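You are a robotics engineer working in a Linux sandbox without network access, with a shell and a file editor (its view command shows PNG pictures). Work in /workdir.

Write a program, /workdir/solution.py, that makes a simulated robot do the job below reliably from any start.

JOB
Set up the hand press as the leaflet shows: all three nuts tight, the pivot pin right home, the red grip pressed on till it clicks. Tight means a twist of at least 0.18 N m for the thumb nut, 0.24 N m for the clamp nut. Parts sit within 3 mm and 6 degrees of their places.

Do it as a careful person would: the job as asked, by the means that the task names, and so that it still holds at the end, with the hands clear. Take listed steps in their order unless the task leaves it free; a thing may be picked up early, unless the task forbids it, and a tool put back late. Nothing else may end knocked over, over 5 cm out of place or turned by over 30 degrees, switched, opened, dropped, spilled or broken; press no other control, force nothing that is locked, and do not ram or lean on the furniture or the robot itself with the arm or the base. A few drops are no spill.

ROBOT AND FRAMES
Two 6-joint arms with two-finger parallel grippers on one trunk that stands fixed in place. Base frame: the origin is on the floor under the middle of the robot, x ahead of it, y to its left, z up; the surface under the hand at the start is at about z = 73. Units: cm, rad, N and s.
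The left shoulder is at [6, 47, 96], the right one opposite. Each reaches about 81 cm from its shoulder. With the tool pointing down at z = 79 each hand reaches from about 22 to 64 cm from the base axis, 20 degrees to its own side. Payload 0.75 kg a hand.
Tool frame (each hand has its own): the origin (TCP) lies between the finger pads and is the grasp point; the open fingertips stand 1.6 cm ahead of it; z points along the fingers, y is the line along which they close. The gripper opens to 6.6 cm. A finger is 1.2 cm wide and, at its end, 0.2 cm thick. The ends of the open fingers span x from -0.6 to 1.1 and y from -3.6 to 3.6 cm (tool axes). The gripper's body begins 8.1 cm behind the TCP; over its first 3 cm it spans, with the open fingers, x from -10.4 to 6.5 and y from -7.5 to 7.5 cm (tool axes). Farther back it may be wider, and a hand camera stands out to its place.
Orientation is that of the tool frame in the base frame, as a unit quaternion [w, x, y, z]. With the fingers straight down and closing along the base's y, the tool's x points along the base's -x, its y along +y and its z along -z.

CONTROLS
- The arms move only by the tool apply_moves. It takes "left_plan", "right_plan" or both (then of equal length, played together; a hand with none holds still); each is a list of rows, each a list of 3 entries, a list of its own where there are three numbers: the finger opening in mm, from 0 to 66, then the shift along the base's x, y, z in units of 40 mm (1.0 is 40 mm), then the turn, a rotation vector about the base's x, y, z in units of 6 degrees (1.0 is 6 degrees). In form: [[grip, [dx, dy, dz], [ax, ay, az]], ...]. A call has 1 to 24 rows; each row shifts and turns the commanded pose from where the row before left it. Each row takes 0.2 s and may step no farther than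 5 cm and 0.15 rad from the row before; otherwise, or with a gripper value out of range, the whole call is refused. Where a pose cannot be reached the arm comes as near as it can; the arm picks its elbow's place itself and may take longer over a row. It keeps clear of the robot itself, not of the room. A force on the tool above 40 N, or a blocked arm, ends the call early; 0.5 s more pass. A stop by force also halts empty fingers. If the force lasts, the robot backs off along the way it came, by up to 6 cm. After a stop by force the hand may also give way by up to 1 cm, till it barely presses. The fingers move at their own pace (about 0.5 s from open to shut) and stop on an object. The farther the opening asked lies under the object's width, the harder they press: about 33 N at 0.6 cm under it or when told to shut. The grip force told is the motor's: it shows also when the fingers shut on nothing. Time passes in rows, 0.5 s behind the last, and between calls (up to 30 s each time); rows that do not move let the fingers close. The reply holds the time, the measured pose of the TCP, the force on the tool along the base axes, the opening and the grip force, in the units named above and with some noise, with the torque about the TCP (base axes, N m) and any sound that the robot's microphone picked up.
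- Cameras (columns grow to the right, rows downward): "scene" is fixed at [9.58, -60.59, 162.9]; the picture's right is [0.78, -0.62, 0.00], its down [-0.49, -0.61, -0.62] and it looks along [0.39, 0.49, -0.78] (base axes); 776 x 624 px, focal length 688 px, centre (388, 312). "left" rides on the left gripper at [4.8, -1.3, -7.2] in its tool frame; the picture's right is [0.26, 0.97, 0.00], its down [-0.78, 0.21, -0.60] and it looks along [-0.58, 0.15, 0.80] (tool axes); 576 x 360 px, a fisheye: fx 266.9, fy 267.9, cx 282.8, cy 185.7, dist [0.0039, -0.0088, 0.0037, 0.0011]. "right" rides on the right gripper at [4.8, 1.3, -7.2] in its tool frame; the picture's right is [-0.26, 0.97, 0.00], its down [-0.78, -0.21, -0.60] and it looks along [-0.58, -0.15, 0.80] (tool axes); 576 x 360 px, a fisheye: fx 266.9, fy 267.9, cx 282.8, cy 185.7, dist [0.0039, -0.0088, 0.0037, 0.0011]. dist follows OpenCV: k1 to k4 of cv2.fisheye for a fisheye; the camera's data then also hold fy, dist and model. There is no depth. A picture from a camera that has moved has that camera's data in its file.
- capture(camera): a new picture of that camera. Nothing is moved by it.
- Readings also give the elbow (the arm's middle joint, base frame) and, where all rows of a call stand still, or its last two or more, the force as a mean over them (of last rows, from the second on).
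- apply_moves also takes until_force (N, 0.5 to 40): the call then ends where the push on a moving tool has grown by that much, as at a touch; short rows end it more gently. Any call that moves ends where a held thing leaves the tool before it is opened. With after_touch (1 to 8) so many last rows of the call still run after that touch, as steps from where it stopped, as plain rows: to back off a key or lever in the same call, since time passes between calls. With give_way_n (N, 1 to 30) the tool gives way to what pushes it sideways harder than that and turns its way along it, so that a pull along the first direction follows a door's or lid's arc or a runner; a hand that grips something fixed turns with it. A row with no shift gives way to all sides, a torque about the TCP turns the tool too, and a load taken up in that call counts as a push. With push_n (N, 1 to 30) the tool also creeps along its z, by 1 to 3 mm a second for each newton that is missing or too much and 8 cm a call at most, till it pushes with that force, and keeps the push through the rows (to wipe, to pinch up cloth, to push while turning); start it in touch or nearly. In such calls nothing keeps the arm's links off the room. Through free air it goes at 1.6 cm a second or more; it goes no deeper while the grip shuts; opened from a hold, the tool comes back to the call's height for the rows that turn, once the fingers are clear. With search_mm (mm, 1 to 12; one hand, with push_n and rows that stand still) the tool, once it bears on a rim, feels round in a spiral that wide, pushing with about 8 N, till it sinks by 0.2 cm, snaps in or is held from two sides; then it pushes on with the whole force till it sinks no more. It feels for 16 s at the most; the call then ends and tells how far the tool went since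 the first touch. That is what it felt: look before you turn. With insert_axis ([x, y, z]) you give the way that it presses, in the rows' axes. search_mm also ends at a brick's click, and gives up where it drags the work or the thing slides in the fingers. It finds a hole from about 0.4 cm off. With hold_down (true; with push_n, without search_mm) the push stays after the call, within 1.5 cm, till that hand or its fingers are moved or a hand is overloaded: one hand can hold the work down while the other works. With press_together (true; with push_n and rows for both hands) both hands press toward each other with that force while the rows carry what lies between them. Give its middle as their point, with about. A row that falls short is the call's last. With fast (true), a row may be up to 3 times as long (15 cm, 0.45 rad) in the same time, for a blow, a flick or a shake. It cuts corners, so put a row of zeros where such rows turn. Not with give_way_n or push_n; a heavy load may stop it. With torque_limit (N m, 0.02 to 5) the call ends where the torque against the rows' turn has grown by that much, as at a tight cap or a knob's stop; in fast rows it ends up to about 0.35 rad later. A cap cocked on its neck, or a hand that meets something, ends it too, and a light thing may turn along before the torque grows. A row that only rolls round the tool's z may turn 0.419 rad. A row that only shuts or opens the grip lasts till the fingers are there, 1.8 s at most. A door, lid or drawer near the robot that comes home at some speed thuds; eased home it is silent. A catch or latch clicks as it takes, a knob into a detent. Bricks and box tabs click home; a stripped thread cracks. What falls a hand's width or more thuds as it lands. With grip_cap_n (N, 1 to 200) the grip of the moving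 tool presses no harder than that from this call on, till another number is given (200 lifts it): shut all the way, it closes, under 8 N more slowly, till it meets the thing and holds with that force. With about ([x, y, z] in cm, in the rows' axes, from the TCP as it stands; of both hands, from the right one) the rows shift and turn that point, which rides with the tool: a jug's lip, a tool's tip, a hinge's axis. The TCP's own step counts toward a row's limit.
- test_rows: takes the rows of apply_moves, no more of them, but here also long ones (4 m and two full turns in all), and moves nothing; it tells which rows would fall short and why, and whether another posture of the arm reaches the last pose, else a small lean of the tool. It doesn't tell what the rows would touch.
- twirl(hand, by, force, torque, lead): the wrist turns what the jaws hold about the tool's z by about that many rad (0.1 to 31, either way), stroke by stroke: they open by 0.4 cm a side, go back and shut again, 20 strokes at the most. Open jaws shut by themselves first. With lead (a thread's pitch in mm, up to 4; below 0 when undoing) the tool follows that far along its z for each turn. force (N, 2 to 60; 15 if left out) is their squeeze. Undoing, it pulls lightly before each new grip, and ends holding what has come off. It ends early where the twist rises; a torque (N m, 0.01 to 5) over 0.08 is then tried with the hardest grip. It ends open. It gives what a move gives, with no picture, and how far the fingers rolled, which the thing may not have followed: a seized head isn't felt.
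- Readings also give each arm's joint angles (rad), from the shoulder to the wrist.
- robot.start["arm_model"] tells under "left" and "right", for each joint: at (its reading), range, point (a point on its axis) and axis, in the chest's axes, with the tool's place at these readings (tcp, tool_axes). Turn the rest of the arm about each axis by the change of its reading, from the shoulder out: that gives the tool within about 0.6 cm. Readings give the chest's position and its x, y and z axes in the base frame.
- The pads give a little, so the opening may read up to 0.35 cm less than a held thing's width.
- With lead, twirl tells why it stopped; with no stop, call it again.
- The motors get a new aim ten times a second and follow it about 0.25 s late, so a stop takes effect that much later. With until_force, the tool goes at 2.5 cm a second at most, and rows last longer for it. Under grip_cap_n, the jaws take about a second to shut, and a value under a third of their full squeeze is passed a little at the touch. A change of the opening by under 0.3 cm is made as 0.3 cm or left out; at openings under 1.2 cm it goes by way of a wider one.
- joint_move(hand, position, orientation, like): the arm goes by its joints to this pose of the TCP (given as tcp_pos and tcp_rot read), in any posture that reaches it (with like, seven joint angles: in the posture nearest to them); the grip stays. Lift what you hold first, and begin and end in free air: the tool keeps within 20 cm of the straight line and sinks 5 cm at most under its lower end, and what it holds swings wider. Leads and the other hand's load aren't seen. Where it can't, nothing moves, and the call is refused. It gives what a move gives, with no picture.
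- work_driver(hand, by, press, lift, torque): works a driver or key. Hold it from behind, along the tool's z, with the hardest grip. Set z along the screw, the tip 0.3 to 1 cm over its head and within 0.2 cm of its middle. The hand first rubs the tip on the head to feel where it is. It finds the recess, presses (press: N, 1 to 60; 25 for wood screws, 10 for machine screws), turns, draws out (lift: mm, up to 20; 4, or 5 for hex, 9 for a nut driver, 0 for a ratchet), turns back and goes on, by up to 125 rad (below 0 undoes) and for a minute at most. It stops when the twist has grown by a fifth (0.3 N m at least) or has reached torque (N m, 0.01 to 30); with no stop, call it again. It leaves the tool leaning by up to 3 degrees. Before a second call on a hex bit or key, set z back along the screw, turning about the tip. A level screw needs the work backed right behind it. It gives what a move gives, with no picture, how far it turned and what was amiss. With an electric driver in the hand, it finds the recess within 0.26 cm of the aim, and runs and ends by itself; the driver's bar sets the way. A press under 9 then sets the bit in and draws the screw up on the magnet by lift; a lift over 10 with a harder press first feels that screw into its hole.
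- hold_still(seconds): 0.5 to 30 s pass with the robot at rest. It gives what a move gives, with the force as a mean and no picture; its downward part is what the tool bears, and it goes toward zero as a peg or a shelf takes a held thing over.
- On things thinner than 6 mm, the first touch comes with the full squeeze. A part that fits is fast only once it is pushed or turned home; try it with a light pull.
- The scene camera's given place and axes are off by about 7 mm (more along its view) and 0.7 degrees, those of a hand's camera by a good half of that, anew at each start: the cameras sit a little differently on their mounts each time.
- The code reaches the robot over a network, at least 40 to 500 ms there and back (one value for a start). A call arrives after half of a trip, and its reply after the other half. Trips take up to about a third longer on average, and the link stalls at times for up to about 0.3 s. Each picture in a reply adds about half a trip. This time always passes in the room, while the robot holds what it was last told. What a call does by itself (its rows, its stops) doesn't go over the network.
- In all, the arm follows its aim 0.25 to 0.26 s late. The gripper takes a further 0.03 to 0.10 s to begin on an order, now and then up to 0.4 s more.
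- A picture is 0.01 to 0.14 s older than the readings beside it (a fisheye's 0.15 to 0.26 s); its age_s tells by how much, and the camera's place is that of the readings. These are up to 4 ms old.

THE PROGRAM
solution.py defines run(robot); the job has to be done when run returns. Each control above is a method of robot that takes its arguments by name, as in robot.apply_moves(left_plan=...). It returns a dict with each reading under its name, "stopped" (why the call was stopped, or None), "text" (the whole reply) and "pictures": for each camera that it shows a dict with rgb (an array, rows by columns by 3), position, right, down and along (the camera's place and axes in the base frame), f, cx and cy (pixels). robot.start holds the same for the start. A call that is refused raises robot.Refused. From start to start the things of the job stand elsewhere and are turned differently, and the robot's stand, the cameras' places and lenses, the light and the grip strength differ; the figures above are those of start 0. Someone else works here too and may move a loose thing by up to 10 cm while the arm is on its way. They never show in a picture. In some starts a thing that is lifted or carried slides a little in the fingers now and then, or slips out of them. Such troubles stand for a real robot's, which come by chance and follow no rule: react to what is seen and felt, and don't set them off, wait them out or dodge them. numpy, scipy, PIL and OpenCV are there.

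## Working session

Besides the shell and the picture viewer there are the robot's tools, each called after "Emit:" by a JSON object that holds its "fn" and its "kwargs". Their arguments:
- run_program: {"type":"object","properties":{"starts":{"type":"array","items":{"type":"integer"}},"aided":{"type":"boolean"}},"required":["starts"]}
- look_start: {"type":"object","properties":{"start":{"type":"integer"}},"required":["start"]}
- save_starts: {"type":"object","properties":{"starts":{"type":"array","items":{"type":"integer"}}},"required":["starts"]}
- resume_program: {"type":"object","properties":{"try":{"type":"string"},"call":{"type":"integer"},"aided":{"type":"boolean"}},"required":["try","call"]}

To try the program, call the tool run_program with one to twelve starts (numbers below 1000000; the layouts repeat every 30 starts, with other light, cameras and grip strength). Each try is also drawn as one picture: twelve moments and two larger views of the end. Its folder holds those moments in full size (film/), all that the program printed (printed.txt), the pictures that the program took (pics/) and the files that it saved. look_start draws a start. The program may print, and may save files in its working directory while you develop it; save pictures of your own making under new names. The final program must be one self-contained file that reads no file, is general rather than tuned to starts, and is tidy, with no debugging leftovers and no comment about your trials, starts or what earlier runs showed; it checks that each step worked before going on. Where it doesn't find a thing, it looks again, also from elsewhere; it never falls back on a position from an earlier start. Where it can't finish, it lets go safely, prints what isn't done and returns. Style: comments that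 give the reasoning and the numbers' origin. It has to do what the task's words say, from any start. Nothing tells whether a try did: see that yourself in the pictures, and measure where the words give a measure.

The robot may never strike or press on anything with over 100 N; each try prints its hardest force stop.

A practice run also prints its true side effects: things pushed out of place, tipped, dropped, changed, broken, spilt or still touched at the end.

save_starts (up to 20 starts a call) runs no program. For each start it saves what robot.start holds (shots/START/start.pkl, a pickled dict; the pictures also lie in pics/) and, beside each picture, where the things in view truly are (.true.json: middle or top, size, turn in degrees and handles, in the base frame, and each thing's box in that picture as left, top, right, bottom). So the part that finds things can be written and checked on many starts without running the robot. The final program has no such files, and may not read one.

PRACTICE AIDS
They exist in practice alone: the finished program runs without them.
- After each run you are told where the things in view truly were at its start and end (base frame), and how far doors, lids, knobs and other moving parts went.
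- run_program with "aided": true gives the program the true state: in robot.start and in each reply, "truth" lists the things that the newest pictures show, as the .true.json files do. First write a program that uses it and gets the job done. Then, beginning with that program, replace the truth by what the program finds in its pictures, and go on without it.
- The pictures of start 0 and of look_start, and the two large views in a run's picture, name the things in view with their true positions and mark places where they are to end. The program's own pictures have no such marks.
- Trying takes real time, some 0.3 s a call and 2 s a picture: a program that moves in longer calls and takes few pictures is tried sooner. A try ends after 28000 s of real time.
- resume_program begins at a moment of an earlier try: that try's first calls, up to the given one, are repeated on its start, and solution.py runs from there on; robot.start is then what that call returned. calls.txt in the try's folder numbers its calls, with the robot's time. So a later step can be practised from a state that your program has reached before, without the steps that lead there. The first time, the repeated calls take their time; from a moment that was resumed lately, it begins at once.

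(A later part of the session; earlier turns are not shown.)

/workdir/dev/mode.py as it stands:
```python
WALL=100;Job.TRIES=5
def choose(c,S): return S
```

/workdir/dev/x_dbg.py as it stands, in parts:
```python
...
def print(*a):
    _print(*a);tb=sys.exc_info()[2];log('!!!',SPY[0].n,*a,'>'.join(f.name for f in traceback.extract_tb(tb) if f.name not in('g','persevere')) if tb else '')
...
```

```bash
cd /workdir && cat src/i_seek.py src/l_nuts.py
```

```text
# ---------------------------------------------------------------- finding the loose parts

class Haze:
    """The space over the table in cells, each with the percentage of the views that see a colour through it."""
    CELL, CORNER, SIZE = 0.4, np.array([BOARD_X[0] - 4, -52, TABLE]), (124, 260, 28)
    RIM = 22            # cells; half the length of the longest part and a little more

    def __init__(self, views, things, floor):
        self.cells = grid(*[np.float32(start + self.CELL * np.arange(n)) for start, n in zip(self.CORNER, self.SIZE)])
        self.feet = self.cells.reshape(*self.SIZE, 3)[:, :, :1] * [1, 1, 0]
        self.things = [*things, Thing("drop", DROP, np.eye(4))]
        self.ground, self.sights, self.known = -floor.room(self.feet, 0), [], {}
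        for view in views:
            self.add(view)

    def add(self, view):
        away = norm(self.cells - np.float32(view.pose[:3, 3]), axis=1)
        near = np.int32(np.flatnonzero(away < 52))
        pixels = np.vstack([np.int16(view.pixels(cells) + 0.5) for cells in np.array_split(self.cells[near], 16)])
        seen, (rows, columns) = lookup(view.open, pixels), view.lens.rays.shape[:2]
        self.sights.append(types.SimpleNamespace(
            view=view, cells=near[seen], away=np.uint8(away[near[seen]]), rays=np.uint16(pixels[seen] // 3 @ [1, columns]),
            ranges=np.full(rows * columns, 99, np.uint8), colours=np.full(rows * columns, "wood", object)))
        for thing in self.things:
            self.cover(self.sights[-1], thing)

    def explain(self, thing):
        self.things.append(thing)
        for sight in self.sights:
            self.cover(sight, thing)

    def cover(self, sight, thing):
        """A known thing hides what is behind it, and its own colour is no sign of another."""
        camera, self.known = inv(thing.pose) @ sight.view.pose, {}
        rays, toward = sight.view.lens.rays.reshape(-1, 3) @ camera[:3, :3].T, thing.shape.centre - camera[:3, 3]
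        near = np.flatnonzero(toward @ toward - (rays @ toward) ** 2 < (thing.shape.radius + 0.5) ** 2)
        for hull in grown([solid.hull for solid in thing.shape.solids], 0.3):
            enter, leave = passage(hull, camera[:3, 3], rays[near])
            hit = (enter > 0) & (enter < np.minimum(leave, sight.ranges[near]))
            sight.ranges[near[hit]], sight.colours[near[hit]] = enter[hit] + 1, thing.shape.colour

    def shares(self, colour):
        if colour not in self.known:
            total, count = np.zeros((2, np.prod(self.SIZE)), np.float32)
            for s in self.sights:
                # Any thing's edges may glitter.
                telling = s.colours == "wood" if colour == "glitter" else (s.colours != colour) & (s.colours != "motley")
                weight = (s.away < (s.ranges * telling)[s.rays]) * (35 / np.float32(np.maximum(s.away, 20))) ** 2
                small = cv2.resize(s.view.likeness(colour), s.view.lens.rays.shape[1::-1], interpolation=cv2.INTER_AREA)
                total[s.cells] += weight * small.ravel()[s.rays]
                count[s.cells] += weight
            shares = np.int16(100 * total / (count + 0.4)).reshape(self.SIZE).transpose(2, 0, 1)
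            self.known[colour] = np.pad(shares, [(0, 0)] + [(self.RIM, self.RIM)] * 2, "edge").copy()
        return self.known[colour]

    def guesses(self, part):
        """Poses in which the part's upper side has its colour and the air beside it hasn't.

        They come as a few for each place, and the best place first.
        """
        def mean_at(points):
            cells = np.round((points - TABLE * Z) / self.CELL).astype(int) + [self.RIM, self.RIM, 0]
            cells = cells.clip(0, [2 * self.RIM, 2 * self.RIM, self.SIZE[2] - 1])
            return sum(shares[k, i:i + self.SIZE[0], j:j + self.SIZE[1]] for i, j, k in cells) // len(cells)

        shares, poses, contrasts = self.shares(part.shape.colour), [], []
        for rest in part.rests:
            top, beside = part.seen_from_above(rest)
            # It lies on the table, the board or the base, or up to 1 cm higher on a holder or an edge.
            for level, yaw in grid([TABLE, 0, 0.8, PLATE_TOP], part.yaws(rest, 12)):
                M, possible = pose(level * Z, about(Z, yaw)), np.abs(level - self.ground - 0.45) < 0.6
                contrasts.append(np.int8(mean_at(place(M, top)) - mean_at(place(M, beside))) * possible)
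                poses.append(M @ rest)
        poses, contrasts = np.array(poses), np.array(contrasts)
        best = blurred(contrasts.max(0), 0.5)
        peaks = np.argwhere((best > 12) & (best == cv2.dilate(best, np.ones((9, 9)))))
        found = []
        for i, j in sorted(peaks, key=lambda peak: -best[tuple(peak)])[:6]:
            nearby = contrasts[:, max(i - 2, 0):i + 3, max(j - 2, 0):j + 3].max((1, 2)) / best[i, j]
            # Colour hardly tells a part from the same part turned end for end, and most stand upright.
            nearby[part.turn_between(pose(R=about(Z, np.pi)) @ poses[nearby.argmax()], poses) < 5 * DEG] += 0.3
            nearby += 0.15 * poses[:, 2, 2]
            found.append([])
            while len(found[-1]) < 3 + 2 * (part.shape is SPRING) and nearby.max() > 0.7:
                M = poses[nearby.argmax()]
                found[-1].append(shifted(M, self.feet[i, j, 0]))
                nearby[part.turn_between(M, poses) < 40 * DEG] = 0
        return found


@dataclasses.dataclass
class Sighting:
    """A fit of a part at a place where its colour shows."""
    part: Part
    spot: np.ndarray
    pose: np.ndarray
    evidence: Evidence

    def overlaps(self, shape, M):
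        return (shape.distance(place(inv(M) @ self.pose, self.part.shape.points)) < 0.2).mean() > 0.3


class Finder(Eyes):
    # The table ends 3.5 cm before the board; parts stand up to a hand's width behind and beside it.
    AREA = grid(np.arange(BOARD_X[0] - 3, BOARD_X[1] + 9, 3), np.arange(-45, 46, 3), [2.2])

    @property
    def floor(self):
        return Relief([t.shape.solids[0].moved(t.pose) for t in (self.board, self.base, self.leaflet) if t.pose is not None])

    def survey(self, area):
        """Pictures that show each point of the area two or three times."""
        views, wanted = [], np.full(len(area), 2.6)
        for arm in self.arms:
            own, cameras = np.array([self.nearer_arm(point) is arm for point in area]), []
            while (wanted[own] > 0.9).sum() > 2:
                patches = (norm(area[:, None] - area, axis=2) < 15) & own & (wanted > 0.5)
                patch = patches[(patches @ wanted ** 2).argmax()]
                self.park(self.other(arm))
                self.face(arm, area[patch], (26, 35), (48, 88), cameras[-1:])
                view = self.look(arm)
                cameras.append(view.pose)
                wanted[patch] -= 0.25       # so that points which no camera can see are given up
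                if view.support > 0.55 or len(arm.sightings) > 5:
                    views.append(view)
                    wanted -= view.shows(area, self.hulls()) * above(-norm(area - view.pose[:3, 3], axis=1), -44, 5)
        return views

    def close_ups(self, shape, M, elevations=(35, 85)):
        points, views = place(M, shape.points), []
        arm = self.nearer_arm(points.mean(0))
        self.park(self.other(arm))
        for _ in range(2):
            self.face(arm, points, (13 + shape.radius, 25 + shape.radius), elevations, [view.pose for view in views])
            views.append(self.look(arm))
        return views

    def locate(self, part, starts, views):
        """Fit a loose part: at rest on the floor, unless a raised or a leaning pose is plainly better."""
        def fit(start, doubt, count):
            return self.fit_part(part, self.search_part(part, start, views, doubt, count), views, doubt, (4, 3, 2, 2))

        points, floor, hulls = place(starts[0], part.shape.points), self.floor, grown(self.hulls([part]), -0.3)
        views = [view for view in views if view.shows(points, hulls).mean() > 0.3]
        views = sorted(views, key=lambda view: norm(view.pose[:3, 3] - points.mean(0)))[:3]
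        if not views:
            return starts[0], Evidence()
        shift = 0.25 + 0.06 * part.shape.radius
        free = best_of(fit(M, np.diag([10 * DEG] * 3 + [shift, shift, 0.4]) ** 2, 400) for M in starts)
        levels = np.unique(-floor.room(place(free[0], part.shape.points[:, None]) * [1, 1, 0], 0).round(1))[:2]
        best = best_of(fit(part.laid_flat(M, level), planar_doubt(6, shift), 120)
                       for M in (*starts, free[0]) for level in levels)
        if free[1].merit > best[1].merit:
            raised = part.laid_flat(free[0], 0)
            raised[2, 3] += place(free[0] - raised, part.shape.centre)[2]
            for other in (fit(raised, planar_doubt(3, 0.2) + np.diag([0] * 5 + [0.04]), 120), free):
                best = other if other[1].merit > 1.15 * max(best[1].merit, 0) + 2 else best
        # It neither sinks into the floor nor floats higher than the holders would bear it.
        return best if -0.4 < floor.room(place(best[0], part.shape.points), 0) < 1.35 else (best[0], Evidence())

    def recognise(self, views):
        """Place the missing parts. Where several fit one place the best has it; doubtful ones get close-ups."""
        haze, sightings, inspected, depth = Haze(views, self.present([self.board]), self.floor), [], [], 2
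        while self.missing and depth <= 6:
            for part in self.missing:
                for starts in haze.guesses(part)[:depth]:
                    spot = place(starts[0], part.shape.centre)
                    if not any(s.part is part and norm(s.spot - spot) < 0.9 for s in sightings):
                        sightings.append(Sighting(part, spot, *self.locate(part, starts, views)))
                        if sightings[-1].evidence.support > 0.78:
                            break
            count, doubtful = len(self.missing), []
            for s in sorted(sightings, key=lambda s: -s.evidence.merit):
                rivals = [(t.shape, t.pose) for t in self.present(self.landmarks)] + [
                    (d.part.shape, d.pose) for d in doubtful]
                if s.part.pose is None and not any(s.overlaps(*rival) for rival in rivals):
                    close = any(norm(s.spot - spot) < 4 for spot in inspected)
                    # From afar, a short part that lies on its side looks much the same either way round.
                    upright = abs(s.pose[2, 2]) > 0.99 or s.part.shape is PIN
                    needed = 0.57 - 0.02 * depth if close else 0.68 if upright else 1
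                    if s.evidence.found > needed * (s.evidence.expected + 8):
                        s.part.pose = s.pose
                        haze.explain(s.part)
                    elif not close and s.evidence.support > 0.3:
                        doubtful.append(s)
            if len(self.missing) < count:
                continue
            if doubtful and len(inspected) < 2 * depth - 2:
                s = max(doubtful, key=lambda s: s.evidence.support)
                views, inspected = views + self.close_ups(s.part.shape, s.pose), inspected + [s.spot]
                for view in views[len(haze.sights):]:
                    haze.add(view)
                sightings = [other for other in sightings if norm(other.spot - s.spot) >= 4]
            else:
                depth += 2

    def find_all(self):
        self.find_press()
        views = self.survey(self.AREA)
        # The leaflet stands somewhere behind the board, and the arms must keep off it.
        doubt = planar_doubt(12, 4) + np.diag([0, 0, 0, 0, 25, 0]) ** 2
        M, evidence = self.locate_large(self.leaflet, pose([BOARD_X[1] + 8, 0, TABLE]), views, doubt)
        if evidence.support > 0.45:
            self.leaflet.pose = M
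        self.ground = self.lay_out_room()
        self.recognise(views)

    def take_stock(self):
        if len(self.missing) == len(self.parts):
            self.find_all()
        if self.missing:
            raise Setback(f"the {self.missing[0].name} is not to be seen")

    def find_again(self):
        """Search for what is missing, first round where it was. Other parts may have been moved as well."""
        for radius in (13, 99):
            if self.missing:
                views = self.survey(self.AREA[norm((self.AREA - self.missing[0].last_seen)[:, :2], axis=1) < radius])
                for part in self.parts:
                    if part.pose is not None and not part.fitted:
                        evidence = self.fit_part(part, part.pose, views, planar_doubt(1, 0.1), (3, 2))[1]
                        if evidence.found < 0.42 * (evidence.expected - 15):
                            part.lose()
                if views:
                    self.recognise(views)

    def check(self, part):
        """Look closely at a loose part that may have shifted."""
        starts = [turned(part.pose, about(Z, yaw * DEG), part.centre) for yaw in (0, 20, -20)]
        M, evidence = self.locate(part, starts, self.close_ups(part.shape, part.pose))
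        if evidence.support < 0.5:
            part.lose()
            raise Setback(f"the {part.name} isn't where it was left")
        part.pose = M
# ---------------------------------------------------------------- the nuts

class Wrench(Fitter):
    """Turns nuts with the whole arm. With the wrist alone it can't: they are too far for an upright hand."""
    STEP = 6 * DEG
    ELBOW = 47 * DEG    # any straighter, its friction reads as nearly the 40 N at which the robot stops
    TURNS = pose(R=about(Z, -STEP * np.arange(60)))

    def sweeps(self, arm, nut, grasps, most, steady=False):
        """For each turn of the nut and each grasp, how many clockwise steps the hand can make from there.

        `steady` rules out that the shoulder reverses on the way, as its friction then shoves the press.
        """
        tools = (pose(nut.goal[:3, 3]) @ self.TURNS[:, None] @ grasps).reshape(-1, 4, 4)
        q = arm.solve(tools)
        good = arm.reaches(q, 3 * DEG) & (q[:, 2] > self.ELBOW)
        good[good] = self.clear(arm, q[good], 0.1, nut.widths[0] + NARROW, [nut], alone=True, beside=0.6)
        q, good = q.reshape(len(self.TURNS), -1, 6), good.reshape(len(self.TURNS), -1)
        change = np.roll(q, -1, 0) - q
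        good &= np.roll(good, -1, 0) & (np.abs(change).max(2) < 20 * DEG)
        if steady:
            good &= change[..., 1] > 0
        runs = np.zeros(good.shape, int)
        for _ in range(most):
            runs = (np.roll(runs, -1, 0) + 1) * good
        runs = runs + good * (0.1 * np.cos(q[..., 5]) + np.minimum(q[..., 2], 1.1) - 0.9)   # camera on top, elbow bent
        return runs * arm.reaches(arm.solve(shifted(tools, 8 * Z))).reshape(runs.shape)     # it comes from above

    def best_stroke(self, nut, most, steady=False):
        """The arm, and its tool's poses relative to the nut's foot, for the longest firm stroke."""
        runs = np.array([self.sweeps(arm, nut, nut.grasps, most, steady) for arm in self.arms])
        a, start, g = np.unravel_index((np.log(runs + 0.1) + 0.5 * nut.merits).argmax(), runs.shape)
        if runs[a, start, g] < 3:
            raise Setback(f"no hand can turn the {nut.name}")
        return self.arms[a], np.roll(self.TURNS, -start, 0)[:round(runs[a, start, g]) + 1] @ nut.grasps[g]

    def start_nut(self, arm):
        """Set the nut on its stud and give it a first stroke, bearing down, so that the thread catches."""
        nut = arm.load
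        arm.in_hand = arm.in_hand @ inv(self.TURNS[self.sweeps(arm, nut, inv(arm.in_hand)[None], 6).argmax()])
        self.enter(arm)
        count = round(self.sweeps(arm, nut, inv(arm.in_hand)[None], 15)[0, 0])
        arm.follow(arm.solve(shifted(arm.tool() @ arm.in_hand, -0.15 * Z) @ self.TURNS[:count + 1] @ inv(arm.in_hand)))

    def strokes(self, nut, arm, stroke):
        """Each time, bring the open hand to the stroke's start, wherever the press now stands; yield its path.

        The working hand's camera may face away from the base, so the other hand watches that.
        """
        def path(lift):
            return shifted(stroke, nut.pose[:3, 3] + lift * Z)

        self.park(self.other(arm))
        arm.opening = nut.widths[0] + NARROW
        self.hover(arm, path(0)[0])
        try:
            arm.claimed = arm.solve(path(0))[::2]
            self.face(self.other(arm), place(self.base.pose, BASE.points), (24, 38), (35, 80))
        finally:
            arm.claimed = []
        self.look(arm)
        while True:
            self.watch_base(arm)
            if arm.feed(path(0)[0], -Z, 0, 0.1) > 0.4:
                raise Setback(f"the fingers don't get round the {nut.name}")
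            yield arm.solve(path(0))
            back = arm.solve(path(0.4))
            reached = np.abs(back - arm.q).sum(1).argmin()      # the stroke may have ended early
            if arm.follow(back[reached::-1]):
                raise Setback("the hand met something")

    def watch_base(self, arm):
        """Returns the base's turn."""
        self.jostle()
        self.look(self.other(arm))
        return rotvec(self.base.pose[:3, :3])[2]

    def pinch(self, nut, arm, force):
        arm.grip(0, force)
        if abs(arm.width - nut.widths[0]) > 0.4:
            raise Setback(f"the {nut.name} isn't between the fingers")

    def run_down(self, nut):
        """Spin the nut down to its seat. A light grip slips before it drags the loose base about."""
        gap, force = self.examine(nut), 5
        while gap > 0.1:
            arm, stroke = self.best_stroke(nut, 22)
            advance = 0.88 * nut.pitch * (len(stroke) - 1) / len(self.TURNS)    # the rest is lost to slip
            for path in itertools.islice(self.strokes(nut, arm, stroke), round(gap / advance)):
                self.pinch(nut, arm, force)
                arm.follow(path)
                arm.grip(nut.widths[0] + NARROW)
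                nut.pose = nut.short_of(max(nut.misfit(nut.pose)[0] - advance, 0))
            self.rise(arm)
            before, gap = gap, self.examine(nut)
            if gap < 0.6 * before:
                nut.fast = True
            elif gap < 0.18:        # it no longer sinks, and is home as far as pictures can tell
                break
            elif force < 20:
                force *= 2.2
            else:
                nut.fitted = nut.fast
                raise Setback(f"the {nut.name} doesn't run down its thread")
        nut.fast = True

    def tighten(self, nut):
        """Turn with the hardest grip till the twist has twice been well over what is asked.

        The motors' friction shows in the torque, but alike at the same point of each stroke,
        so a stroke with open fingers gives the zero. To turn the base along on the board takes
        about 0.3 N m, or 0.4 with the head on; that too shows a tight nut, and ends the stroke.
        """
        def twist_at(q):
            arm.follow([q])
            return arm.read("ft_torque")[2]

        arm, stroke = self.best_stroke(nut, 8, steady=True)
        strokes = self.strokes(nut, arm, stroke)
        idle = [twist_at(q) for q in next(strokes)[1:]]
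        tight = 0
        for path in itertools.islice(strokes, 24):
            self.pinch(nut, arm, 200)
            twists, yaw, dragged = [0], rotvec(self.base.pose[:3, :3])[2], False
            for q, zero in zip(path[1:], idle):
                twists.append(twist_at(q) - zero)
                dragged = twists[-1] > 0.7 * nut.tight and self.watch_base(arm) < yaw - 2.5 * DEG
                if np.mean(twists[-2:]) > 1.45 * nut.tight or dragged or self.readings["stopped"]:
                    break
            arm.grip(nut.widths[0] + NARROW)
            tight += max(twists) > 1.2 * nut.tight or dragged
            if tight == 2:
                return self.rise(arm)
        raise Setback(f"the {nut.name} doesn't get tight")
```

```bash
cd /workdir && cat src/i_part.py src/h_eyes.py
```

```text
# ---------------------------------------------------------------- the job's parts

class Part(Thing):
    """A loose part: where it belongs, which turns leave it the same, and how it can lie and be held.

    It goes into its place along `way`, meets the press `entry` before it is home, with `play` to
    each side, and may slide the last `slide` by itself. A pinch is (point, closing direction, width); the hand may be
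    tilted about that direction. `tips` are the turns, in degrees, by which it can fall over or lean.
    """
    PAD_MIDDLE = 0.35               # the tool's x at the middle of a pad
    BITES = (0.2, 0.7, 1.1)         # the tool's z at the pinch; the fingers end at 1.62

    def __init__(self, name, shape, host, seat, entry, play, pinches, turns=36, flips=False, tips=(), slide=0.0,
                 pitch=0.0, tight=0.0):
        super().__init__(name, shape, None, host, seat)
        self.entry, self.play, self.slide, self.round = entry, play, slide, turns > 4
        self.pitch, self.tight, self.last_seen = pitch, tight, np.zeros(3)
        self.fast = False       # once screwed or snapped on, it is never pulled at
        self.plainness = 0.02 if shape is SPRING else 1     # how well its tilt shows; slanting coils feign one
        self.symmetries = pose(R=about(Z, np.arange(turns) * 2 * np.pi / turns))
        if flips:
            over = turned(np.eye(4), about(X, np.pi), shape.centre)
            self.symmetries = np.concatenate([self.symmetries, self.symmetries @ over])
        self.rests = [pose([*-(R @ shape.centre)[:2], -(shape.vertices @ R[2]).min()], R)
                      for R in rot(np.array([0 * Z, *tips]) * DEG)]
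        grasps = []
        for (point, closing, width), bite in itertools.product(pinches, self.BITES):
            approach = -X if closing[2] else -Z
            downward = np.transpose([np.cross(closing, approach), closing, approach])
            tilted = about(closing, np.arange(-180, 180, 6) * DEG) @ downward
            tools = pose(point, tilted) @ pose([-self.PAD_MIDDLE, 0, -bite])
            hand = np.vstack(both_fingers(np.vstack([FINGERTIP, FINGER_ROOT]), width + 0.9) + PALM[:3])
            off_middle = norm((point - shape.centre)[:2]) * (0.3 if shape is FENCE else 0.1)    # it must stay level
            grasps += [(tool, width, 2 * self.firmness(tool, width) - off_middle)
                       for tool in tools[shape.distance(place(tools, hand)).min(1) > 0.25]]
        self.grasps, self.widths, self.merits = map(np.array, zip(*grasps))

    def firmness(self, tool, width):
        """From 0 to 1: the wider the patch that a pad touches, the less the part can swivel."""
        patch = PAD[self.shape.distance(place(tool, PAD + Y * (width / 2 - 0.08))) < 0]
        return np.tanh(norm(patch - patch.mean(0), axis=1).mean() / 0.5) if len(patch) else 0.0

    def yaws(self, rest, degrees):
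        return np.arange(0, 1 if self.round and abs(rest[2, 2]) > 0.99 else 360, degrees) * DEG

    def turn_between(self, M, poses):
        traces = np.einsum("sij,...ij->...s", (M @ self.symmetries)[:, :3, :3], poses[..., :3, :3])
        return np.arccos(np.clip((traces.max(-1) - 1) / 2, -1, 1))

    def laid_flat(self, M, level):
        """The pose next to M in which it rests on a floor at that level."""
        turns = (M @ self.symmetries)[:, :3, :3]
        i, k = np.unravel_index((turns[:, 2] @ np.array(self.rests)[:, 2, :3].T).argmax(), (len(turns), len(self.rests)))
        R = turn_onto(turns[i] @ self.rests[k][2, :3], Z) @ turns[i]
        return pose([*(place(M, self.shape.centre) - R @ self.shape.centre)[:2], level + self.rests[k][2, 3]], R)

    def seen_from_above(self, rest):
        """Points on its upper side, and points just as high in the air beside it."""
        feet = grid(*[np.arange(-9, 9, 0.3)] * 2, [0])
        spans = [passage(solid.moved(rest).hull, feet, Z) for solid in self.shape.solids]
        heights = np.max([np.where(bottom < top, top, 0) for bottom, top in spans], axis=0)
        inside = heights > 0
        gap, nearest = cKDTree(feet[inside]).query(feet)
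        feet[:, 2] = heights[inside][nearest] - 0.1
        if self.shape.colour != "steel":    # whose sides only mirror the board
            feet[inside, 2] *= random.uniform(0.6, 1, inside.sum())
        return [random.permutation(feet[chosen])[:50] for chosen in (inside, (gap > 0.4) & (gap < 1.2))]

    @property
    def way(self):
        return -self.goal[:3, 2]

    def misfit(self, M):
        """How far the pose is short of home, how far beside the way there, and how much it is turned."""
        shift = place(M - self.goal, self.shape.centre)
        tilt = angle((M @ self.symmetries)[:, :3, 2], -self.way).min()
        return -shift @ self.way, norm(np.cross(shift, self.way)), tilt if self.round else self.turn_between(M, self.goal)

    def lose(self):
        self.last_seen, self.pose, self.fitted = self.centre, None, False

    def short_of(self, gap):
        return shifted(self.goal, np.multiply.outer(gap, -self.way))

    @property
    def standoff(self):
        """How far from home it is quite free of the press; the spindle stands over the column."""
        return self.entry + 1.0 + (SPINDLE_TOP - COLUMN_TOP) * (self.shape in (SPACER, HEAD))


def column_of(base):
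    """The column and studs are fixed to the base, and the column is a handle by which to move it."""
    pinches = [((COLUMN_X, 0, 5.5), closing, 2.0) for closing in (X, Y, -X, -Y)]
    posts = Part("column", POSTS, base, np.eye(4), 0, 0, pinches, turns=1)
    posts.pose, posts.fitted = base.pose, True
    return posts


def list_parts(base):
    """The parts in the leaflet's order. Each height is the sum of what lies beneath."""
    def on_column(z):
        return base, pose([COLUMN_X, 0, z])

    def across(width, *heights):
        return [((0, 0, z), Y, width) for z in heights]

    def either_way(*pinches):
        return [(point, sign * closing, width) for point, closing, width in pinches for sign in (1, -1)]

    head = Part("head", HEAD, *on_column(7.5), 8.1, 0.07,
                either_way(((-4.9, 0, 5.6), Y, 3.6), ((-5.6, 1, 5), X, 3.2), ((-5.6, -1, 5), X, 3.2),
                           ((0, 1, 7.6), X, 3.6), ((0, -1, 7.6), X, 3.6)), turns=1, tips=[90 * X, -90 * X])
    lever = Part("lever", LEVER, head, pose([-9.02, 0, 6.2]), 2.4, 0.08,
                 either_way(((-0.5, 0, 1.15), Y, 1.36), ((-3.39, 0, 5.5), X, 0.96)), turns=1, tips=[90 * X, -90 * X])
    return [
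        Part("fence", FENCE, base, pose([STUD_X, 0, PLATE_TOP], about(Z, np.pi / 2)), 2.0, 0.06,
             [((x, 0, z), Y, 2.2) for x in (0, -2.5, 2.5, -4, 4) for z in (0.8, 1.0)], turns=2, flips=True, tips=[90 * X]),
        Part("die", DIE, base, pose([DIE_X, 0, 0.9]), 1.1, 0.06, across(2.58, 1.9, 2.1), tips=[90 * Y, 180 * Y]),
        Part("spacer", SPACER, *on_column(PLATE_TOP), 13.6, 0.08,
             across(3.2, 2.75, 4.3, 4.9) + [((0, 0, 4.5), unit(X + Y), 4.28)]
             + either_way(((0.9, 0, 4.3), Y, 3.2), ((0.9, 0, 2.75), Z, 5.5)),
             turns=4, flips=True, tips=[90 * Y], slide=1.0),
        *[Part(f"{side} thumb nut", THUMB_NUT, base, pose([STUD_X, y, 3.2]), 0.8, 0.06, across(2.45, 0.7, 0.8, 0.9, 1.0),
               flips=True, tips=[90 * Y], pitch=0.1, tight=0.18)
          for side, y in (("left", STUD_Y), ("right", -STUD_Y))],
        head,
        Part("washer", WASHER, *on_column(15.9), 1.3, 0.05, across(3.0, 0.2, 0.6, 0.7), flips=True, slide=0.8),
        Part("clamp nut", CLAMP_NUT, *on_column(16.3), 0.9, 0.06, across(3.4, 1.0, 1.25), tips=[90 * Y],
             pitch=0.125, tight=0.24),
        Part("spring", SPRING, head, pose([-10.5, 0, 2.8]), 0.5, 0.1,
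             across(2.12, 1.3, 1.55) + [((x, 0, 1.1), Z, 2.2) for x in (0, 0.85)], flips=True, tips=[90 * Y]),
        Part("ram", RAM, head, pose([-10.5, 0, -3]), 8.0, 0.15, across(2.38, 8.4, 8.7), tips=[86 * Y, 70 * Y]),
        lever,
        Part("pivot pin", PIN, head, pose([-5.8, 2.4, 7.2], about(X, np.pi / 2)), 4.2, 0.2, across(1.58, 4.9, 5.2),
             tips=[84 * Y, 90 * Y]),
        Part("red grip", GRIP, lever, pose([-3.39, 0, 3.45]), 4.05, 0.1, across(2.33, 3.2, 4.6), tips=[90 * Y])]
# ---------------------------------------------------------------- looking

class Eyes(Cell):
    """Takes pictures from well chosen places and fits the known shapes to them."""

    def look(self, arm):
        """A picture whose camera is placed by the board and the base; the arm learns from it."""
        rgb, q = arm.capture()
        for holder in self.arms:
            if holder.load:
                holder.load.pose = holder.tool() @ holder.in_hand
        expected, doubt = arm.camera(q, arm.errors), arm.camera_doubt(q)
        own = [place(inv(expected) @ arm.tool(q), points) for points in arm.fingers()]
        view = View(rgb, arm.lens, expected, own + [place(inv(expected), b) for b in self.other(arm).bodies()])
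        fits = [self.fit_camera(view, expected, expected, doubt)]
        while len(fits) < 4 and max(fit[0].support for fit in fits) < 0.72 and len(arm.sightings) < 6:
            fits.append(self.fit_camera(view, self.search_camera(view, expected, doubt), expected, doubt))
        if len(arm.sightings) >= 6 and self.catch_up_with_base(view, *fits[0][1]):
            fits = [self.fit_camera(view, expected, expected, doubt)]
        evidence, (camera, base), covariance = max(fits, key=lambda fit: fit[0].merit)
        view.pose, view.support = expected, evidence.support
        if view.support > 0.55:
            view.pose, self.base_doubt = camera, covariance[6:, 6:] + planar_doubt(0.03, 0.005)
            self.move(self.base, levelled(base))
            # Take out what the arm knew before, so that it isn't counted twice.
            news = inv(covariance[:6, :6]) - inv(doubt) + 0.01 * np.eye(6)
            arm.learn(q, nudged(camera, inv(news) @ inv(doubt) @ step_to(expected, camera)), news)
        view.tool = arm.tool(q)
        view.balance(self.hulls())
        return view

    def catch_up_with_base(self, view, camera, base):
        """If the base's edges are missing where the fit puts it, search for it. True if it is elsewhere."""
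        view.pose = camera
        here = view.evidence(BASE, base, self.hulls([self.base]), 2, 0 * Z)
        if here.found < 0.45 * (here.expected - 15):
            M, there = self.locate_large(self.base, base, [view], planar_doubt(25, 2.5))
            if there.support > 0.55 and there.found > 30:
                self.move(self.base, levelled(M))
                self.jostle()
                return True

    def locate_large(self, thing, start, views, doubt):
        def rate(steps, blur):
            found, length = sum(view.rate(thing.shape, nudged(start, steps), blur) for view in views)
            return found / (length + 600)

        def fit(M):
            with self.in_thought():
                self.move(thing, M)
                return self.fit_part(thing, M, views, planar_doubt(3, 1))

        return best_of(fit(nudged(start, evolve(rate, doubt, 1000, (14, 14, 14, 7, 7, 4)))) for _ in range(2))

    def search_camera(self, view, expected, doubt):
        """The camera pose within the doubt that best lays the board and base on their colours."""
        def rate(steps, blur):
            worlds = view.pose @ inv(nudged(expected, steps))
            found, length = sum(view.rate(t.shape, worlds @ t.pose, blur) for t in (self.board, self.base))
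            return found / (length + 600)

        return nudged(expected, evolve(rate, doubt, 1000, (14, 14, 7, 7, 4, 4)))

    def search_part(self, part, start, views, doubt, count=400):
        """The pose within the doubt, which is given at the part's middle, whose outlines show best."""
        def poses(steps):
            return nudged(start @ pose(part.shape.centre), steps) @ pose(-part.shape.centre)

        def rate(steps, blur):
            found, length = sum(view.rate(part.shape, poses(steps), blur) for view in views)
            return found / (length + 60)

        return poses(evolve(rate, doubt, count, (7, 4, 4, 2, 2)))

    def fit_camera(self, view, start, expected, doubt):
        """Fit the camera and the base together. Returns the evidence, both poses and their covariance."""
        before, prior = np.array([expected, self.base.pose]), inv(block_diag(doubt, self.base_doubt))
        poses, step = np.array([start, self.base.pose]), np.zeros(12)
        for reach in (7, 4, 2, 2, 2):
            view.pose, base = poses = nudged(poses, step.reshape(2, 6))
            self.move(self.base, base)
            eye, evidence = view.pose[:3, 3], Evidence(0, 0)
            for t in self.landmarks:
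                slopes = np.c_[-np.eye(6), carried_over(eye - base[:3, 3]) * (self.base in (t, t.host))]
                evidence += view.evidence(t.shape, t.pose, self.hulls([t]), reach, eye).through(slopes)
            covariance = inv(evidence.information + prior)
            step = covariance @ (evidence.pull + prior @ step_to(poses, before).ravel())
        self.move(self.base, before[1])
        return evidence, nudged(poses, step.reshape(2, 6)), covariance

    def fit_part(self, part, start, views, doubt, reaches=(8, 5, 3, 2, 2)):
        """The pose that best fits the views, given the doubt about `start` at the part's middle."""
        hulls, middle = self.hulls([part]), pose(part.shape.centre)
        M, step = start @ middle, np.zeros(6)
        for reach in reaches:
            M = nudged(M, step)
            evidence = sum((view.evidence(part.shape, M @ inv(middle), hulls, reach, M[:3, 3]) for view in views),
                           Evidence())
            step = inv(evidence.information + inv(doubt)) @ (evidence.pull + inv(doubt) @ step_to(M, start @ middle))
        return nudged(M, step) @ inv(middle), evidence

    def refit(self, part, views, doubt):
        starts = [part.pose, self.search_part(part, part.pose, views, doubt)]
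        return best_of(self.fit_part(part, M, views, doubt) for M in starts)

    def viewpoints(self, arm, points, distances, elevations, besides=()):
        """Joint angles from which the arm sees the points, best first; unlike the cameras `besides` is good."""
        count, centre = 2500, points.mean(0)
        outward = about(Z, random.uniform(0, 2 * np.pi, count)) @ about(Y, -random.uniform(*elevations, count) * DEG) @ X
        slant = rot(random.normal(size=(count, 3)) * [0.3, 0.2, 0])
        axes = turn_onto(Z, -outward) @ about(Z, random.uniform(0, 2 * np.pi, count)) @ slant
        cameras = pose(centre + outward * random.uniform(*distances, (count, 1)), axes)
        q = arm.solve(cameras @ inv(arm.mount))
        keep = arm.reaches(q, 3 * DEG)
        q, cameras, outward = q[keep], cameras[keep], outward[keep]
        if not len(q):
            return
        area = arm.lens.open_area([place(inv(arm.mount), p) for p in arm.fingers()])
        in_picture = lookup(blurred(area, 12) > 0.9, arm.lens.project(place(inv(cameras), points)))
        hulls = [h for h in self.hulls() if outside(h, points).mean() > 0.3]
        hulls = grown(hulls, -0.1) + grown([hull_of(b) for b in self.other(arm).bodies()], 0.3)
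        merit = (in_picture & ~hidden(cameras[:, None, :3, 3], points, hulls)).mean(1)
        merit += 0.2 * lookup(area, arm.lens.project(place(inv(cameras) @ self.base.pose, BASE.points))).mean(1)
        for camera in besides:
            merit *= 0.3 + 0.7 * np.sin(angle(outward, camera[:3, 3] - centre)).clip(0, 0.8) / 0.8
        merit -= 0.03 * np.abs(q - arm.q).max(1) + 0.1 * norm(cameras[:, :3, 3] - centre, axis=1) / distances[0]
        for best in np.array_split(np.argsort(-merit), len(q) // 40 + 1):
            yield from q[best[self.clear(arm, q[best], self.TRAVEL_ROOM)]]

    def face(self, arm, points, distances, elevations=(30, 85), besides=()):
        for patience, q in zip((0, 0, 0, 40, 40, 100, 100, 300), self.viewpoints(arm, points, distances, elevations, besides)):
            with contextlib.suppress(NoWay):
                return self.travel(arm, q, patience)
        raise NoWay("no place to look from")

    def find_press(self):
        """Look from high above until each arm has seen where the board and the base are."""
        for arm in self.arms:
            arm.jump(arm.parked)
        for arm in self.arms:
            for attempt in range(6):
                turn = about(Z, -arm.sign * (0.9 + 0.15 * attempt * (-1) ** attempt)) @ about(Y, np.pi - 0.3)
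                arm.jump(inverse(inv(arm.stand) @ pose([42, arm.sign * (10 + 2 * attempt), 108], turn)))
                self.look(arm)
                if arm.sightings:
                    break
            else:
                raise Setback("the press's base is not to be seen")
            arm.jump(arm.parked)
        self.ground = self.lay_out_room()
```

```bash
cd /workdir && cat dev/x_dbg.py | head -120; cat st; ls runs/043_start123 | head -30
```

```text
def wrap(cls,name,after):
    f=getattr(cls,name)
    def g(self,*a,**k):
        n=self.robot.n;pre={x.side:x.in_hand for x in getattr(self,'arms',[])};pre['t']=time.process_time();r=f(self,*a,**k);pre['t']=time.process_time()-pre['t'];after(self,r,n,pre,*a,**k);return r
    setattr(cls,name,g)
def f1(x): return '['+' '.join('%.1f'%y for y in x)+']'
def true(c,p,M=None):
    b=c.robot.truth.get(('press work board',False))
    if not b: return ''
    o=np.array([b['centre'][0]+5,b['centre'][1],73.9]);m=place(p.pose if M is None else M,p.shape.centre)
    T=[t for t in c.robot.last_truth+list(c.robot.truth.values()) if KEY.get(t['name']) and p.name.endswith(KEY[t['name']])]
    if not T: return 'T?'
    t=min(T,key=lambda t:norm(t['centre']-o-m));return 'T%s t%d'%(f1(t['centre']-o-m),t['tilt'])
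def _m(c,r,n,pre,a):
    views,e=r;p=a.load;snap(c,p.name,views,place(p.pose,p.shape.centre))
    log(c.robot.n,'measured %.2f %.2f part %.2f'%(views[0].support,views[1].support,e.support),f1(step_to(pre[a.side],a.in_hand)*K6))
wrap(Hands,'measure_load',_m)
def _s(a,r,n,pre,goal,way,mouth,tol,force=0):
    f=a.in_hand if a.load else np.eye(4)
    if a.load or a.robot.n-n>20 or r>.15: log(a.robot.n,'feed',a.robot.n-n,f1(step_to(goal@f,a.tool()@f)*K6),'J3 %.0f'%(a.q[2]/DEG),'F',f1(a.read('wrist_force')))
wrap(Arm,'feed',_s)
wrap(Hands,'plan',lambda c,r,n,pre,p,**k:log(n,'plan',p.name*bool(k),'(%.0f,%.1f)'%(r.skew/DEG,r.gape)*(r.gape!=NARROW),r.arm.side,'final' if r.final else 'park'+f1(r.end[:3,3]),r.width,'tilts',f1([angle((M@r.grasp)[:3,2],-Z)/DEG for M in(r.start,r.end)]),'cpu %.0f'%pre['t']))
def _cu(c,r,n,pre,*a): c.robot.views=r
wrap(Finder,'close_ups',_cu)
wrap(Finder,'survey',lambda c,r,n,pre,a:log(c.robot.n,'survey',len(r),'cpu %.0f'%pre['t']))
_ex=Fitter.examine
def examine(c,p):
    try: return _ex(c,p)
    finally:
        M=p.goal if p.pose is None else p.pose;V=getattr(c.robot,'views',[])
        if V:
            snap(c,'ex_'+p.name,V,place(M,p.shape.centre));e=c.fit_part(p,M,V,1e-8*np.eye(6),(2,))[1]
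            log(c.robot.n,'examine %.2f %.2f part %.2f'%(V[0].support,V[1].support,e.support),f1(np.array(p.misfit(M))*[10,10,1/DEG]),true(c,p,M),'base',f1((step_to(np.eye(4),c.base.pose)*K6)[2:5]))
Fitter.examine=examine
_rec=Finder.recognise
def recognise(c,views):
    M=c.missing;t=time.process_time();n=c.robot.n;_rec(c,views)
    log(c.robot.n,'recognise',c.robot.n-n,'cpu %.0f'%(time.process_time()-t),'|'.join(p.name+' '+('MISSING' if p.pose is None else f1(place(p.pose,p.shape.centre))+' t%.0f '%(angle(p.pose[:3,2],Z)/DEG)+true(c,p)) for p in M if len(M)<5 or p.pose is None or __import__('re').search(r'\?|\.[3-9]|[1-9]\.',true(c,p)) or 3<angle(p.pose[:3,2],Z)/DEG%90<83))
Finder.recognise=recognise
_pers=Job.persevere
def persevere(c,step,*parts):
    checkpoint(c);log('=====',step.__name__,*[p.name for p in parts],'t %.0f cpu %.0f'%(c.readings['time_s'],time.process_time()));_pers(c,step,*parts);c.stage=getattr(c,'stage',0)+1
Job.persevere=persevere
_print=print
def print(*a):
    _print(*a);tb=sys.exc_info()[2];log('!!!',SPY[0].n,*a,'>'.join(f.name for f in traceback.extract_tb(tb) if f.name not in('g','persevere')) if tb else '')
SPY=[]
def run(robot):
    if robot.start['time_s']>0: r,n=open('/workdir/dev/resume.txt').read().split();c=restore(robot,r,int(n))[0];c.readings.update(robot.start)
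    else: c=Job(Spy(robot))
    SPY.append(c.robot)
    exec(open('/workdir/dev/mode.py').read(),globals())
    try: c.work(choose(c,list(c.steps()))[getattr(c,'stage',0):])
    except Exception: log('CRASH',traceback.format_exc()[-900:])
    import resource;log('END t %.0f cpu %.0f MB %.0f'%(c.readings['time_s'],time.process_time(),resource.getrusage(0).ru_maxrss/1e3))
#!/bin/bash
# ./st run 'step regex' [starts]: the log of one step over starts
r=$1;p=$2;shift;shift
for d in $( [ -n "$1" ] && for s in "$@"; do echo runs/${r}_start$s; done || ls -d runs/${r}_* ); do awk -v p="$p" -v d=${d##*start} '/^=====/{on=($0~p); if(on)print "## " d " " $0; next} on' $d/log.txt; done | grep -v 'CHECKPOINT\|hardest at [0-9]* N$\|Not done' | sed -E 's/; the commanded pose.*//;s/the (left|right) tool went since the first touch:/went/;s/ \| stopped in row [0-9]+ \([a-z ]*\)//;s/ and bears again, or is held from two sides//;s/stops so far[^|]*//;s/=====//;s/measured [0-9. ]*part/meas/;s/examine [0-9. ]*part/exam/;s/([ [-])0\./\1./g;s/-\.0([] ])/0\1/g;s/ cpu [0-9]*$//;s/Setback: //' | cut -c1-170
calls.pkl
calls.txt
ck0.pkl
ck1025.pkl
ck1073.pkl
ck129.pkl
ck176.pkl
ck276.pkl
ck633.pkl
ck78.pkl
ck981.pkl
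film
film.png
log.txt
pics
printed.txt
s097_fence.jpg
s1048_head.jpg
s1060_head.jpg
s115_fence.jpg
s129_ex_fence.jpg
s152_die.jpg
s164_die.jpg
s176_ex_die.jpg
s241_spacer.jpg
s249_spacer.jpg
s276_ex_spacer.jpg
s303_left_thumb_nut.jpg
s312_left_thumb_nut.jpg
s321_ex_left_thumb_nut.jpg
```

```bash
cd /workdir && ./st 043 'fit the head' 123 126 | cut -c1-220 | head -120
```

```text
(no output)
```

```bash
cd /workdir && ./st 043 'fit head' | cut -c1-150 | grep -v 'NoWay\|no free way' | head -150
```

```text
## 120  fit head t 1654
977 plan   left park[-7.3 13.4 .0] 3.2 tilts [48.0 48.0]
1010 feed 9 [-.3 -1.0 -.6 .4 1.3 4.3] J3 85 F [-3.4 7.3 3.0]
1016 plan   left park[-6.2 14.2 .0] 3.6 tilts [12.0 12.0]
1045 feed 10 [-.2 -.2 .4 2.9 -3.2 3.3] J3 90 F [-.7 1.5 4.7]
1051 plan   left park[-8.2 15.8 .0] 3.2 tilts [54.0 54.0]
1088 feed 14 [-.9 -1.4 .4 -.4 1.2 4.2] J3 119 F [-2.7 5.7 6.2]
1096 plan   right final 3.6 tilts [60.0 60.0]
1121 meas .73 [.0 .1 .1 .7 -.3 .1]
1133 feed 12 [-.8 .3 .3 -.2 .1 -.5] J3 84 F [-6.7 -10.0 -3.0]
1135 meas .72 [-.1 .2 .0 .6 .5 -.2]
1148 feed 12 [-.2 -.3 -.4 .8 1.0 2.6] J3 86 F [-7.3 -4.2 5.4]
1155 exam .80 [-.2 .1 .7] T[0 .0 -.1] t1 base [.0 -.2 .9]
## 121  fit head t 1844
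1038 plan   left park[-4.0 20.6 .0] 3.6 tilts [57.0 60.0]
   TEXT 1062 
   TEXT 1065 
   TEXT 1069 
## 122  fit head t 2065
967 plan   left park[-10.2 13.8 .0] 3.6 tilts [.0 .0]
   TEXT 986 stopped in row 4 (left hand): the held thing left the tool
!!! 986 the head slipped out. fit>fetch>carry_out>set_down>hover>travel>follow>send
999 survey 4
999 recognise 0 cpu 4 head [5.9 32.5 4.3] t0 T[0 0 0] t0
999 plan   left park[-10.2 11.8 .0] 3.6 tilts [.0 .0]
1027 feed 8 [-.1 -.1 -.1 .6 .8 3.1] J3 71 F [.6 -2.9 6.4]
1033 plan   right final 3.6 tilts [24.0 24.0]
1058 meas .66 [-1.0 .1 0 -.4 .9 0]
1068 feed 10 [-.4 -.1 -.1 -.8 .3 -.7] J3 64 F [1.9 2.5 .5]
1070 meas .69 [.1 .2 .1 .3 -.3 -.3]
1083 feed 12 [-.1 -.5 -.5 .7 1.0 2.4] J3 72 F [-1.2 2.1 10.6]
1089 exam .74 [-.1 .3 .6] T[.1 .0 -.1] t1 base [.4 .8 1.8]
## 123  fit head t 1846
1025 plan   left final 3.6 tilts [72.0 72.0]
1048 meas .59 [1.2 -.2 .6 -1.1 -1.3 2.0]
1058 feed 10 [.4 -.1 -.1 -2.0 -1.0 -4.4] J3 43 F [9.3 -16.8 -3.6]
1060 meas .45 [-.2 -2.7 .5 -3.1 1.0 2.0]
   TEXT 1061 
   TEXT 1062 
   TEXT 1063 
   TEXT 1064 
   TEXT 1065 
   TEXT 1066 
   TEXT 1067 
   TEXT 1068 
   TEXT 1069 
   TEXT 1070 
## 126  fit head t 2558
1283 plan   left final 3.2 tilts [72.0 72.0]
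1308 meas .68 [-.7 4.7 -.2 10.0 -.6 -2.1]
1323 feed 15 [-.2 -.1 .6 .1 -.5 .8] J3 49 F [-14.0 9.7 -.1]
1325 meas .62 [-.2 .2 -.1 -.3 0 -.6]
1328 feed 2 [-1.4 -1.1 .5 1.6 -3.3 80.1] J3 50 F [-.8 2.0 5.6]
   TEXT 1329 went [-.04, .12, -2.27] | 
1333 feed 4 [-2.3 -.1 -.4 2.2 -4.7 62.1] J3 48 F [-30.4 23.8 5.5]
   TEXT 1334 went [-.21, -.01, -.52] | 
!!! 1334 the head sticks on its way home. fit>seat
   TEXT 1335 
## 128  fit head t 2063
1196 plan   left park[-18.0 9.3 .0] 3.6 tilts [18.0 18.0]
1225 feed 9 [-.8 -.1 .1 1.0 -1.3 2.0] J3 80 F [.1 .1 4.6]
1232 plan   right final 3.6 tilts [36.0 36.0]
1255 meas .72 [-.4 .3 .1 0 .4 -.7]
1270 feed 15 [-.4 -.4 .3 .1 1.4 3.5] J3 65 F [.1 5.7 4.6]
1272 meas .76 [.3 0 .1 .1 -.4 0]
1278 feed 6 [.4 0 .3 -.3 .6 -.4] J3 66 F [2.5 6.7 -.9]
1280 meas .73 [-.1 -.2 .0 -.2 .2 -.2]
1290 feed 9 [1.1 -1.0 .2 .6 1.1 23.9] J3 73 F [-2.6 5.0 8.9]
   TEXT 1291 went [.07, -.23, -1.08]: it sank
1300 feed 9 [1.6 -1.8 -.3 3.5 3.0 3.3] J3 78 F [-9.3 .5 14.4]
1308 exam .77 [-.2 1.2 1.6] T[0 .0 .0] t0 base [-2.6 .9 -5.1]
## 129  fit head t 1786
919 plan   left park[-18.0 35.4 .0] 3.2 tilts [54.0 54.0]
954 feed 9 [.2 -.9 -.4 -.2 .7 4.0] J3 89 F [.3 .5 7.5]
960 plan   left final 3.6 tilts [48.0 48.0]
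989 meas .72 [-.3 .1 -.3 .1 .7 -.2]
1001 feed 12 [.4 .1 -.2 -.3 -.5 .0] J3 60 F [-4.4 6.0 -2.6]
1003 meas .75 [.0 -.1 .0 -.1 -.1 -.2]
1017 feed 12 [.2 -.4 .3 1.2 -1.1 2.6] J3 65 F [-6.8 3.7 4.4]
1024 exam .79 [-.3 .3 .8] T[.0 0 -.1] t1 base [.0 -.4 -1.2]
## 132  fit head t 1796
1048 plan   left park[-9.3 19.4 .0] 3.2 tilts [48.0 48.0]
1077 feed 9 [.2 -.9 -.3 -3.0 -.6 4.6] J3 68 F [-16.7 4.9 6.1]
1084 plan   left final 3.6 tilts [60.0 60.0]
1115 meas .70 [.2 .7 .4 1.6 -.2 .1]
1126 feed 11 [0 .1 0 -.1 -.2 .4] J3 60 F [-.6 -1.1 -.9]
1128 meas .69 [0 -.1 0 .2 .1 -.2]
1141 feed 12 [.1 -.4 .1 1.3 -1.2 3.2] J3 62 F [-17.2 15.2 7.4]
1147 exam .71 [.0 .7 .6] T[.0 0 0] t1 base [.6 -2.4 2.6]
## 133  fit head t 2075
1083 plan   left final 3.6 tilts [60.0 60.0]
1109 meas .72 [-.6 .2 .0 1.1 1.2 .5]
1117 feed 8 [.4 .0 -.3 -.7 -.6 .5] J3 71 F [3.9 -7.1 -3.6]
1119 meas .74 [.1 .1 .1 .3 -.6 .0]
1133 feed 12 [-.3 -.4 -.1 .7 -1.8 2.6] J3 74 F [-4.8 2.1 4.4]
1139 exam .81 [-.5 .5 .9] T[.1 -.1 .0] t1 base [-2.5 -5.4 -5.9]
## 135  fit head t 1654
885 plan   left final 3.6 tilts [42.0 42.0]
912 meas .74 [-.3 .0 .2 .3 .7 -.1]
922 feed 10 [.8 .1 .2 -.7 0 .4] J3 68 F [-5.4 8.8 -2.6]
924 meas .76 [0 0 0 -.1 .2 0]
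937 feed 12 [0 -.5 .6 1.1 -1.2 2.5] J3 74 F [-5.7 7.8 3.9]
945 exam .76 [-.1 .8 .7] T[.0 .0 .0] t1 base [-2.0 3.3 3.5]
## 142  fit head t 2453
1256 plan   left final 3.2 tilts [72.0 72.0]
1282 meas .69 [.2 .2 -.4 .2 -.1 .1]
1293 feed 11 [-.1 .2 -.1 -1.1 .4 -1.9] J3 52 F [13.9 -8.8 -3.1]
1295 meas .67 [-.5 1.0 .3 .1 .1 -1.2]
1316 feed 19 [-2.2 -.1 -.2 1.0 -4.7 2.6] J3 51 F [-22.8 18.6 11.1]
1324 exam .74 [-.9 .8 1.0] T[0 -.1 .1] t1 base [-.3 -.3 -.1]
## 145  fit head t 1954
1089 plan   left final 3.2 tilts [48.0 48.0]
1116 meas .60 [-1.1 -.7 .1 -.7 1.2 .4]
1126 feed 10 [0 .1 .1 -1.1 -.3 .3] J3 68 F [-4.4 2.3 -1.3]
1128 meas .66 [0 .1 .0 .3 0 .3]
1141 feed 12 [-.5 .1 -.3 0 -1.1 2.4] J3 72 F [-.5 3.8 3.9]
1147 exam .73 [-.4 .5 .7] T[.0 0 .0] t1 base [.8 -5.3 -13.3]
```

```bash
cd /workdir && ls runs/043_start145/film; python3 -c "
from PIL import Image
im=Image.open('runs/043_start145/film.png');print(im.size)"; ls runs/043_start145 | grep -v 'jpg\|ck'
```

```text
00_0s.png
01_54s.png
02_123s.png
03_298s.png
04_468s.png
05_714s.png
06_1147s.png
07_1417s.png
08_1750s.png
09_2157s.png
10_2659s.png
11_3179s.png
(1280, 1000)
calls.pkl
calls.txt
film
film.png
log.txt
pics
printed.txt
solution.py
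```

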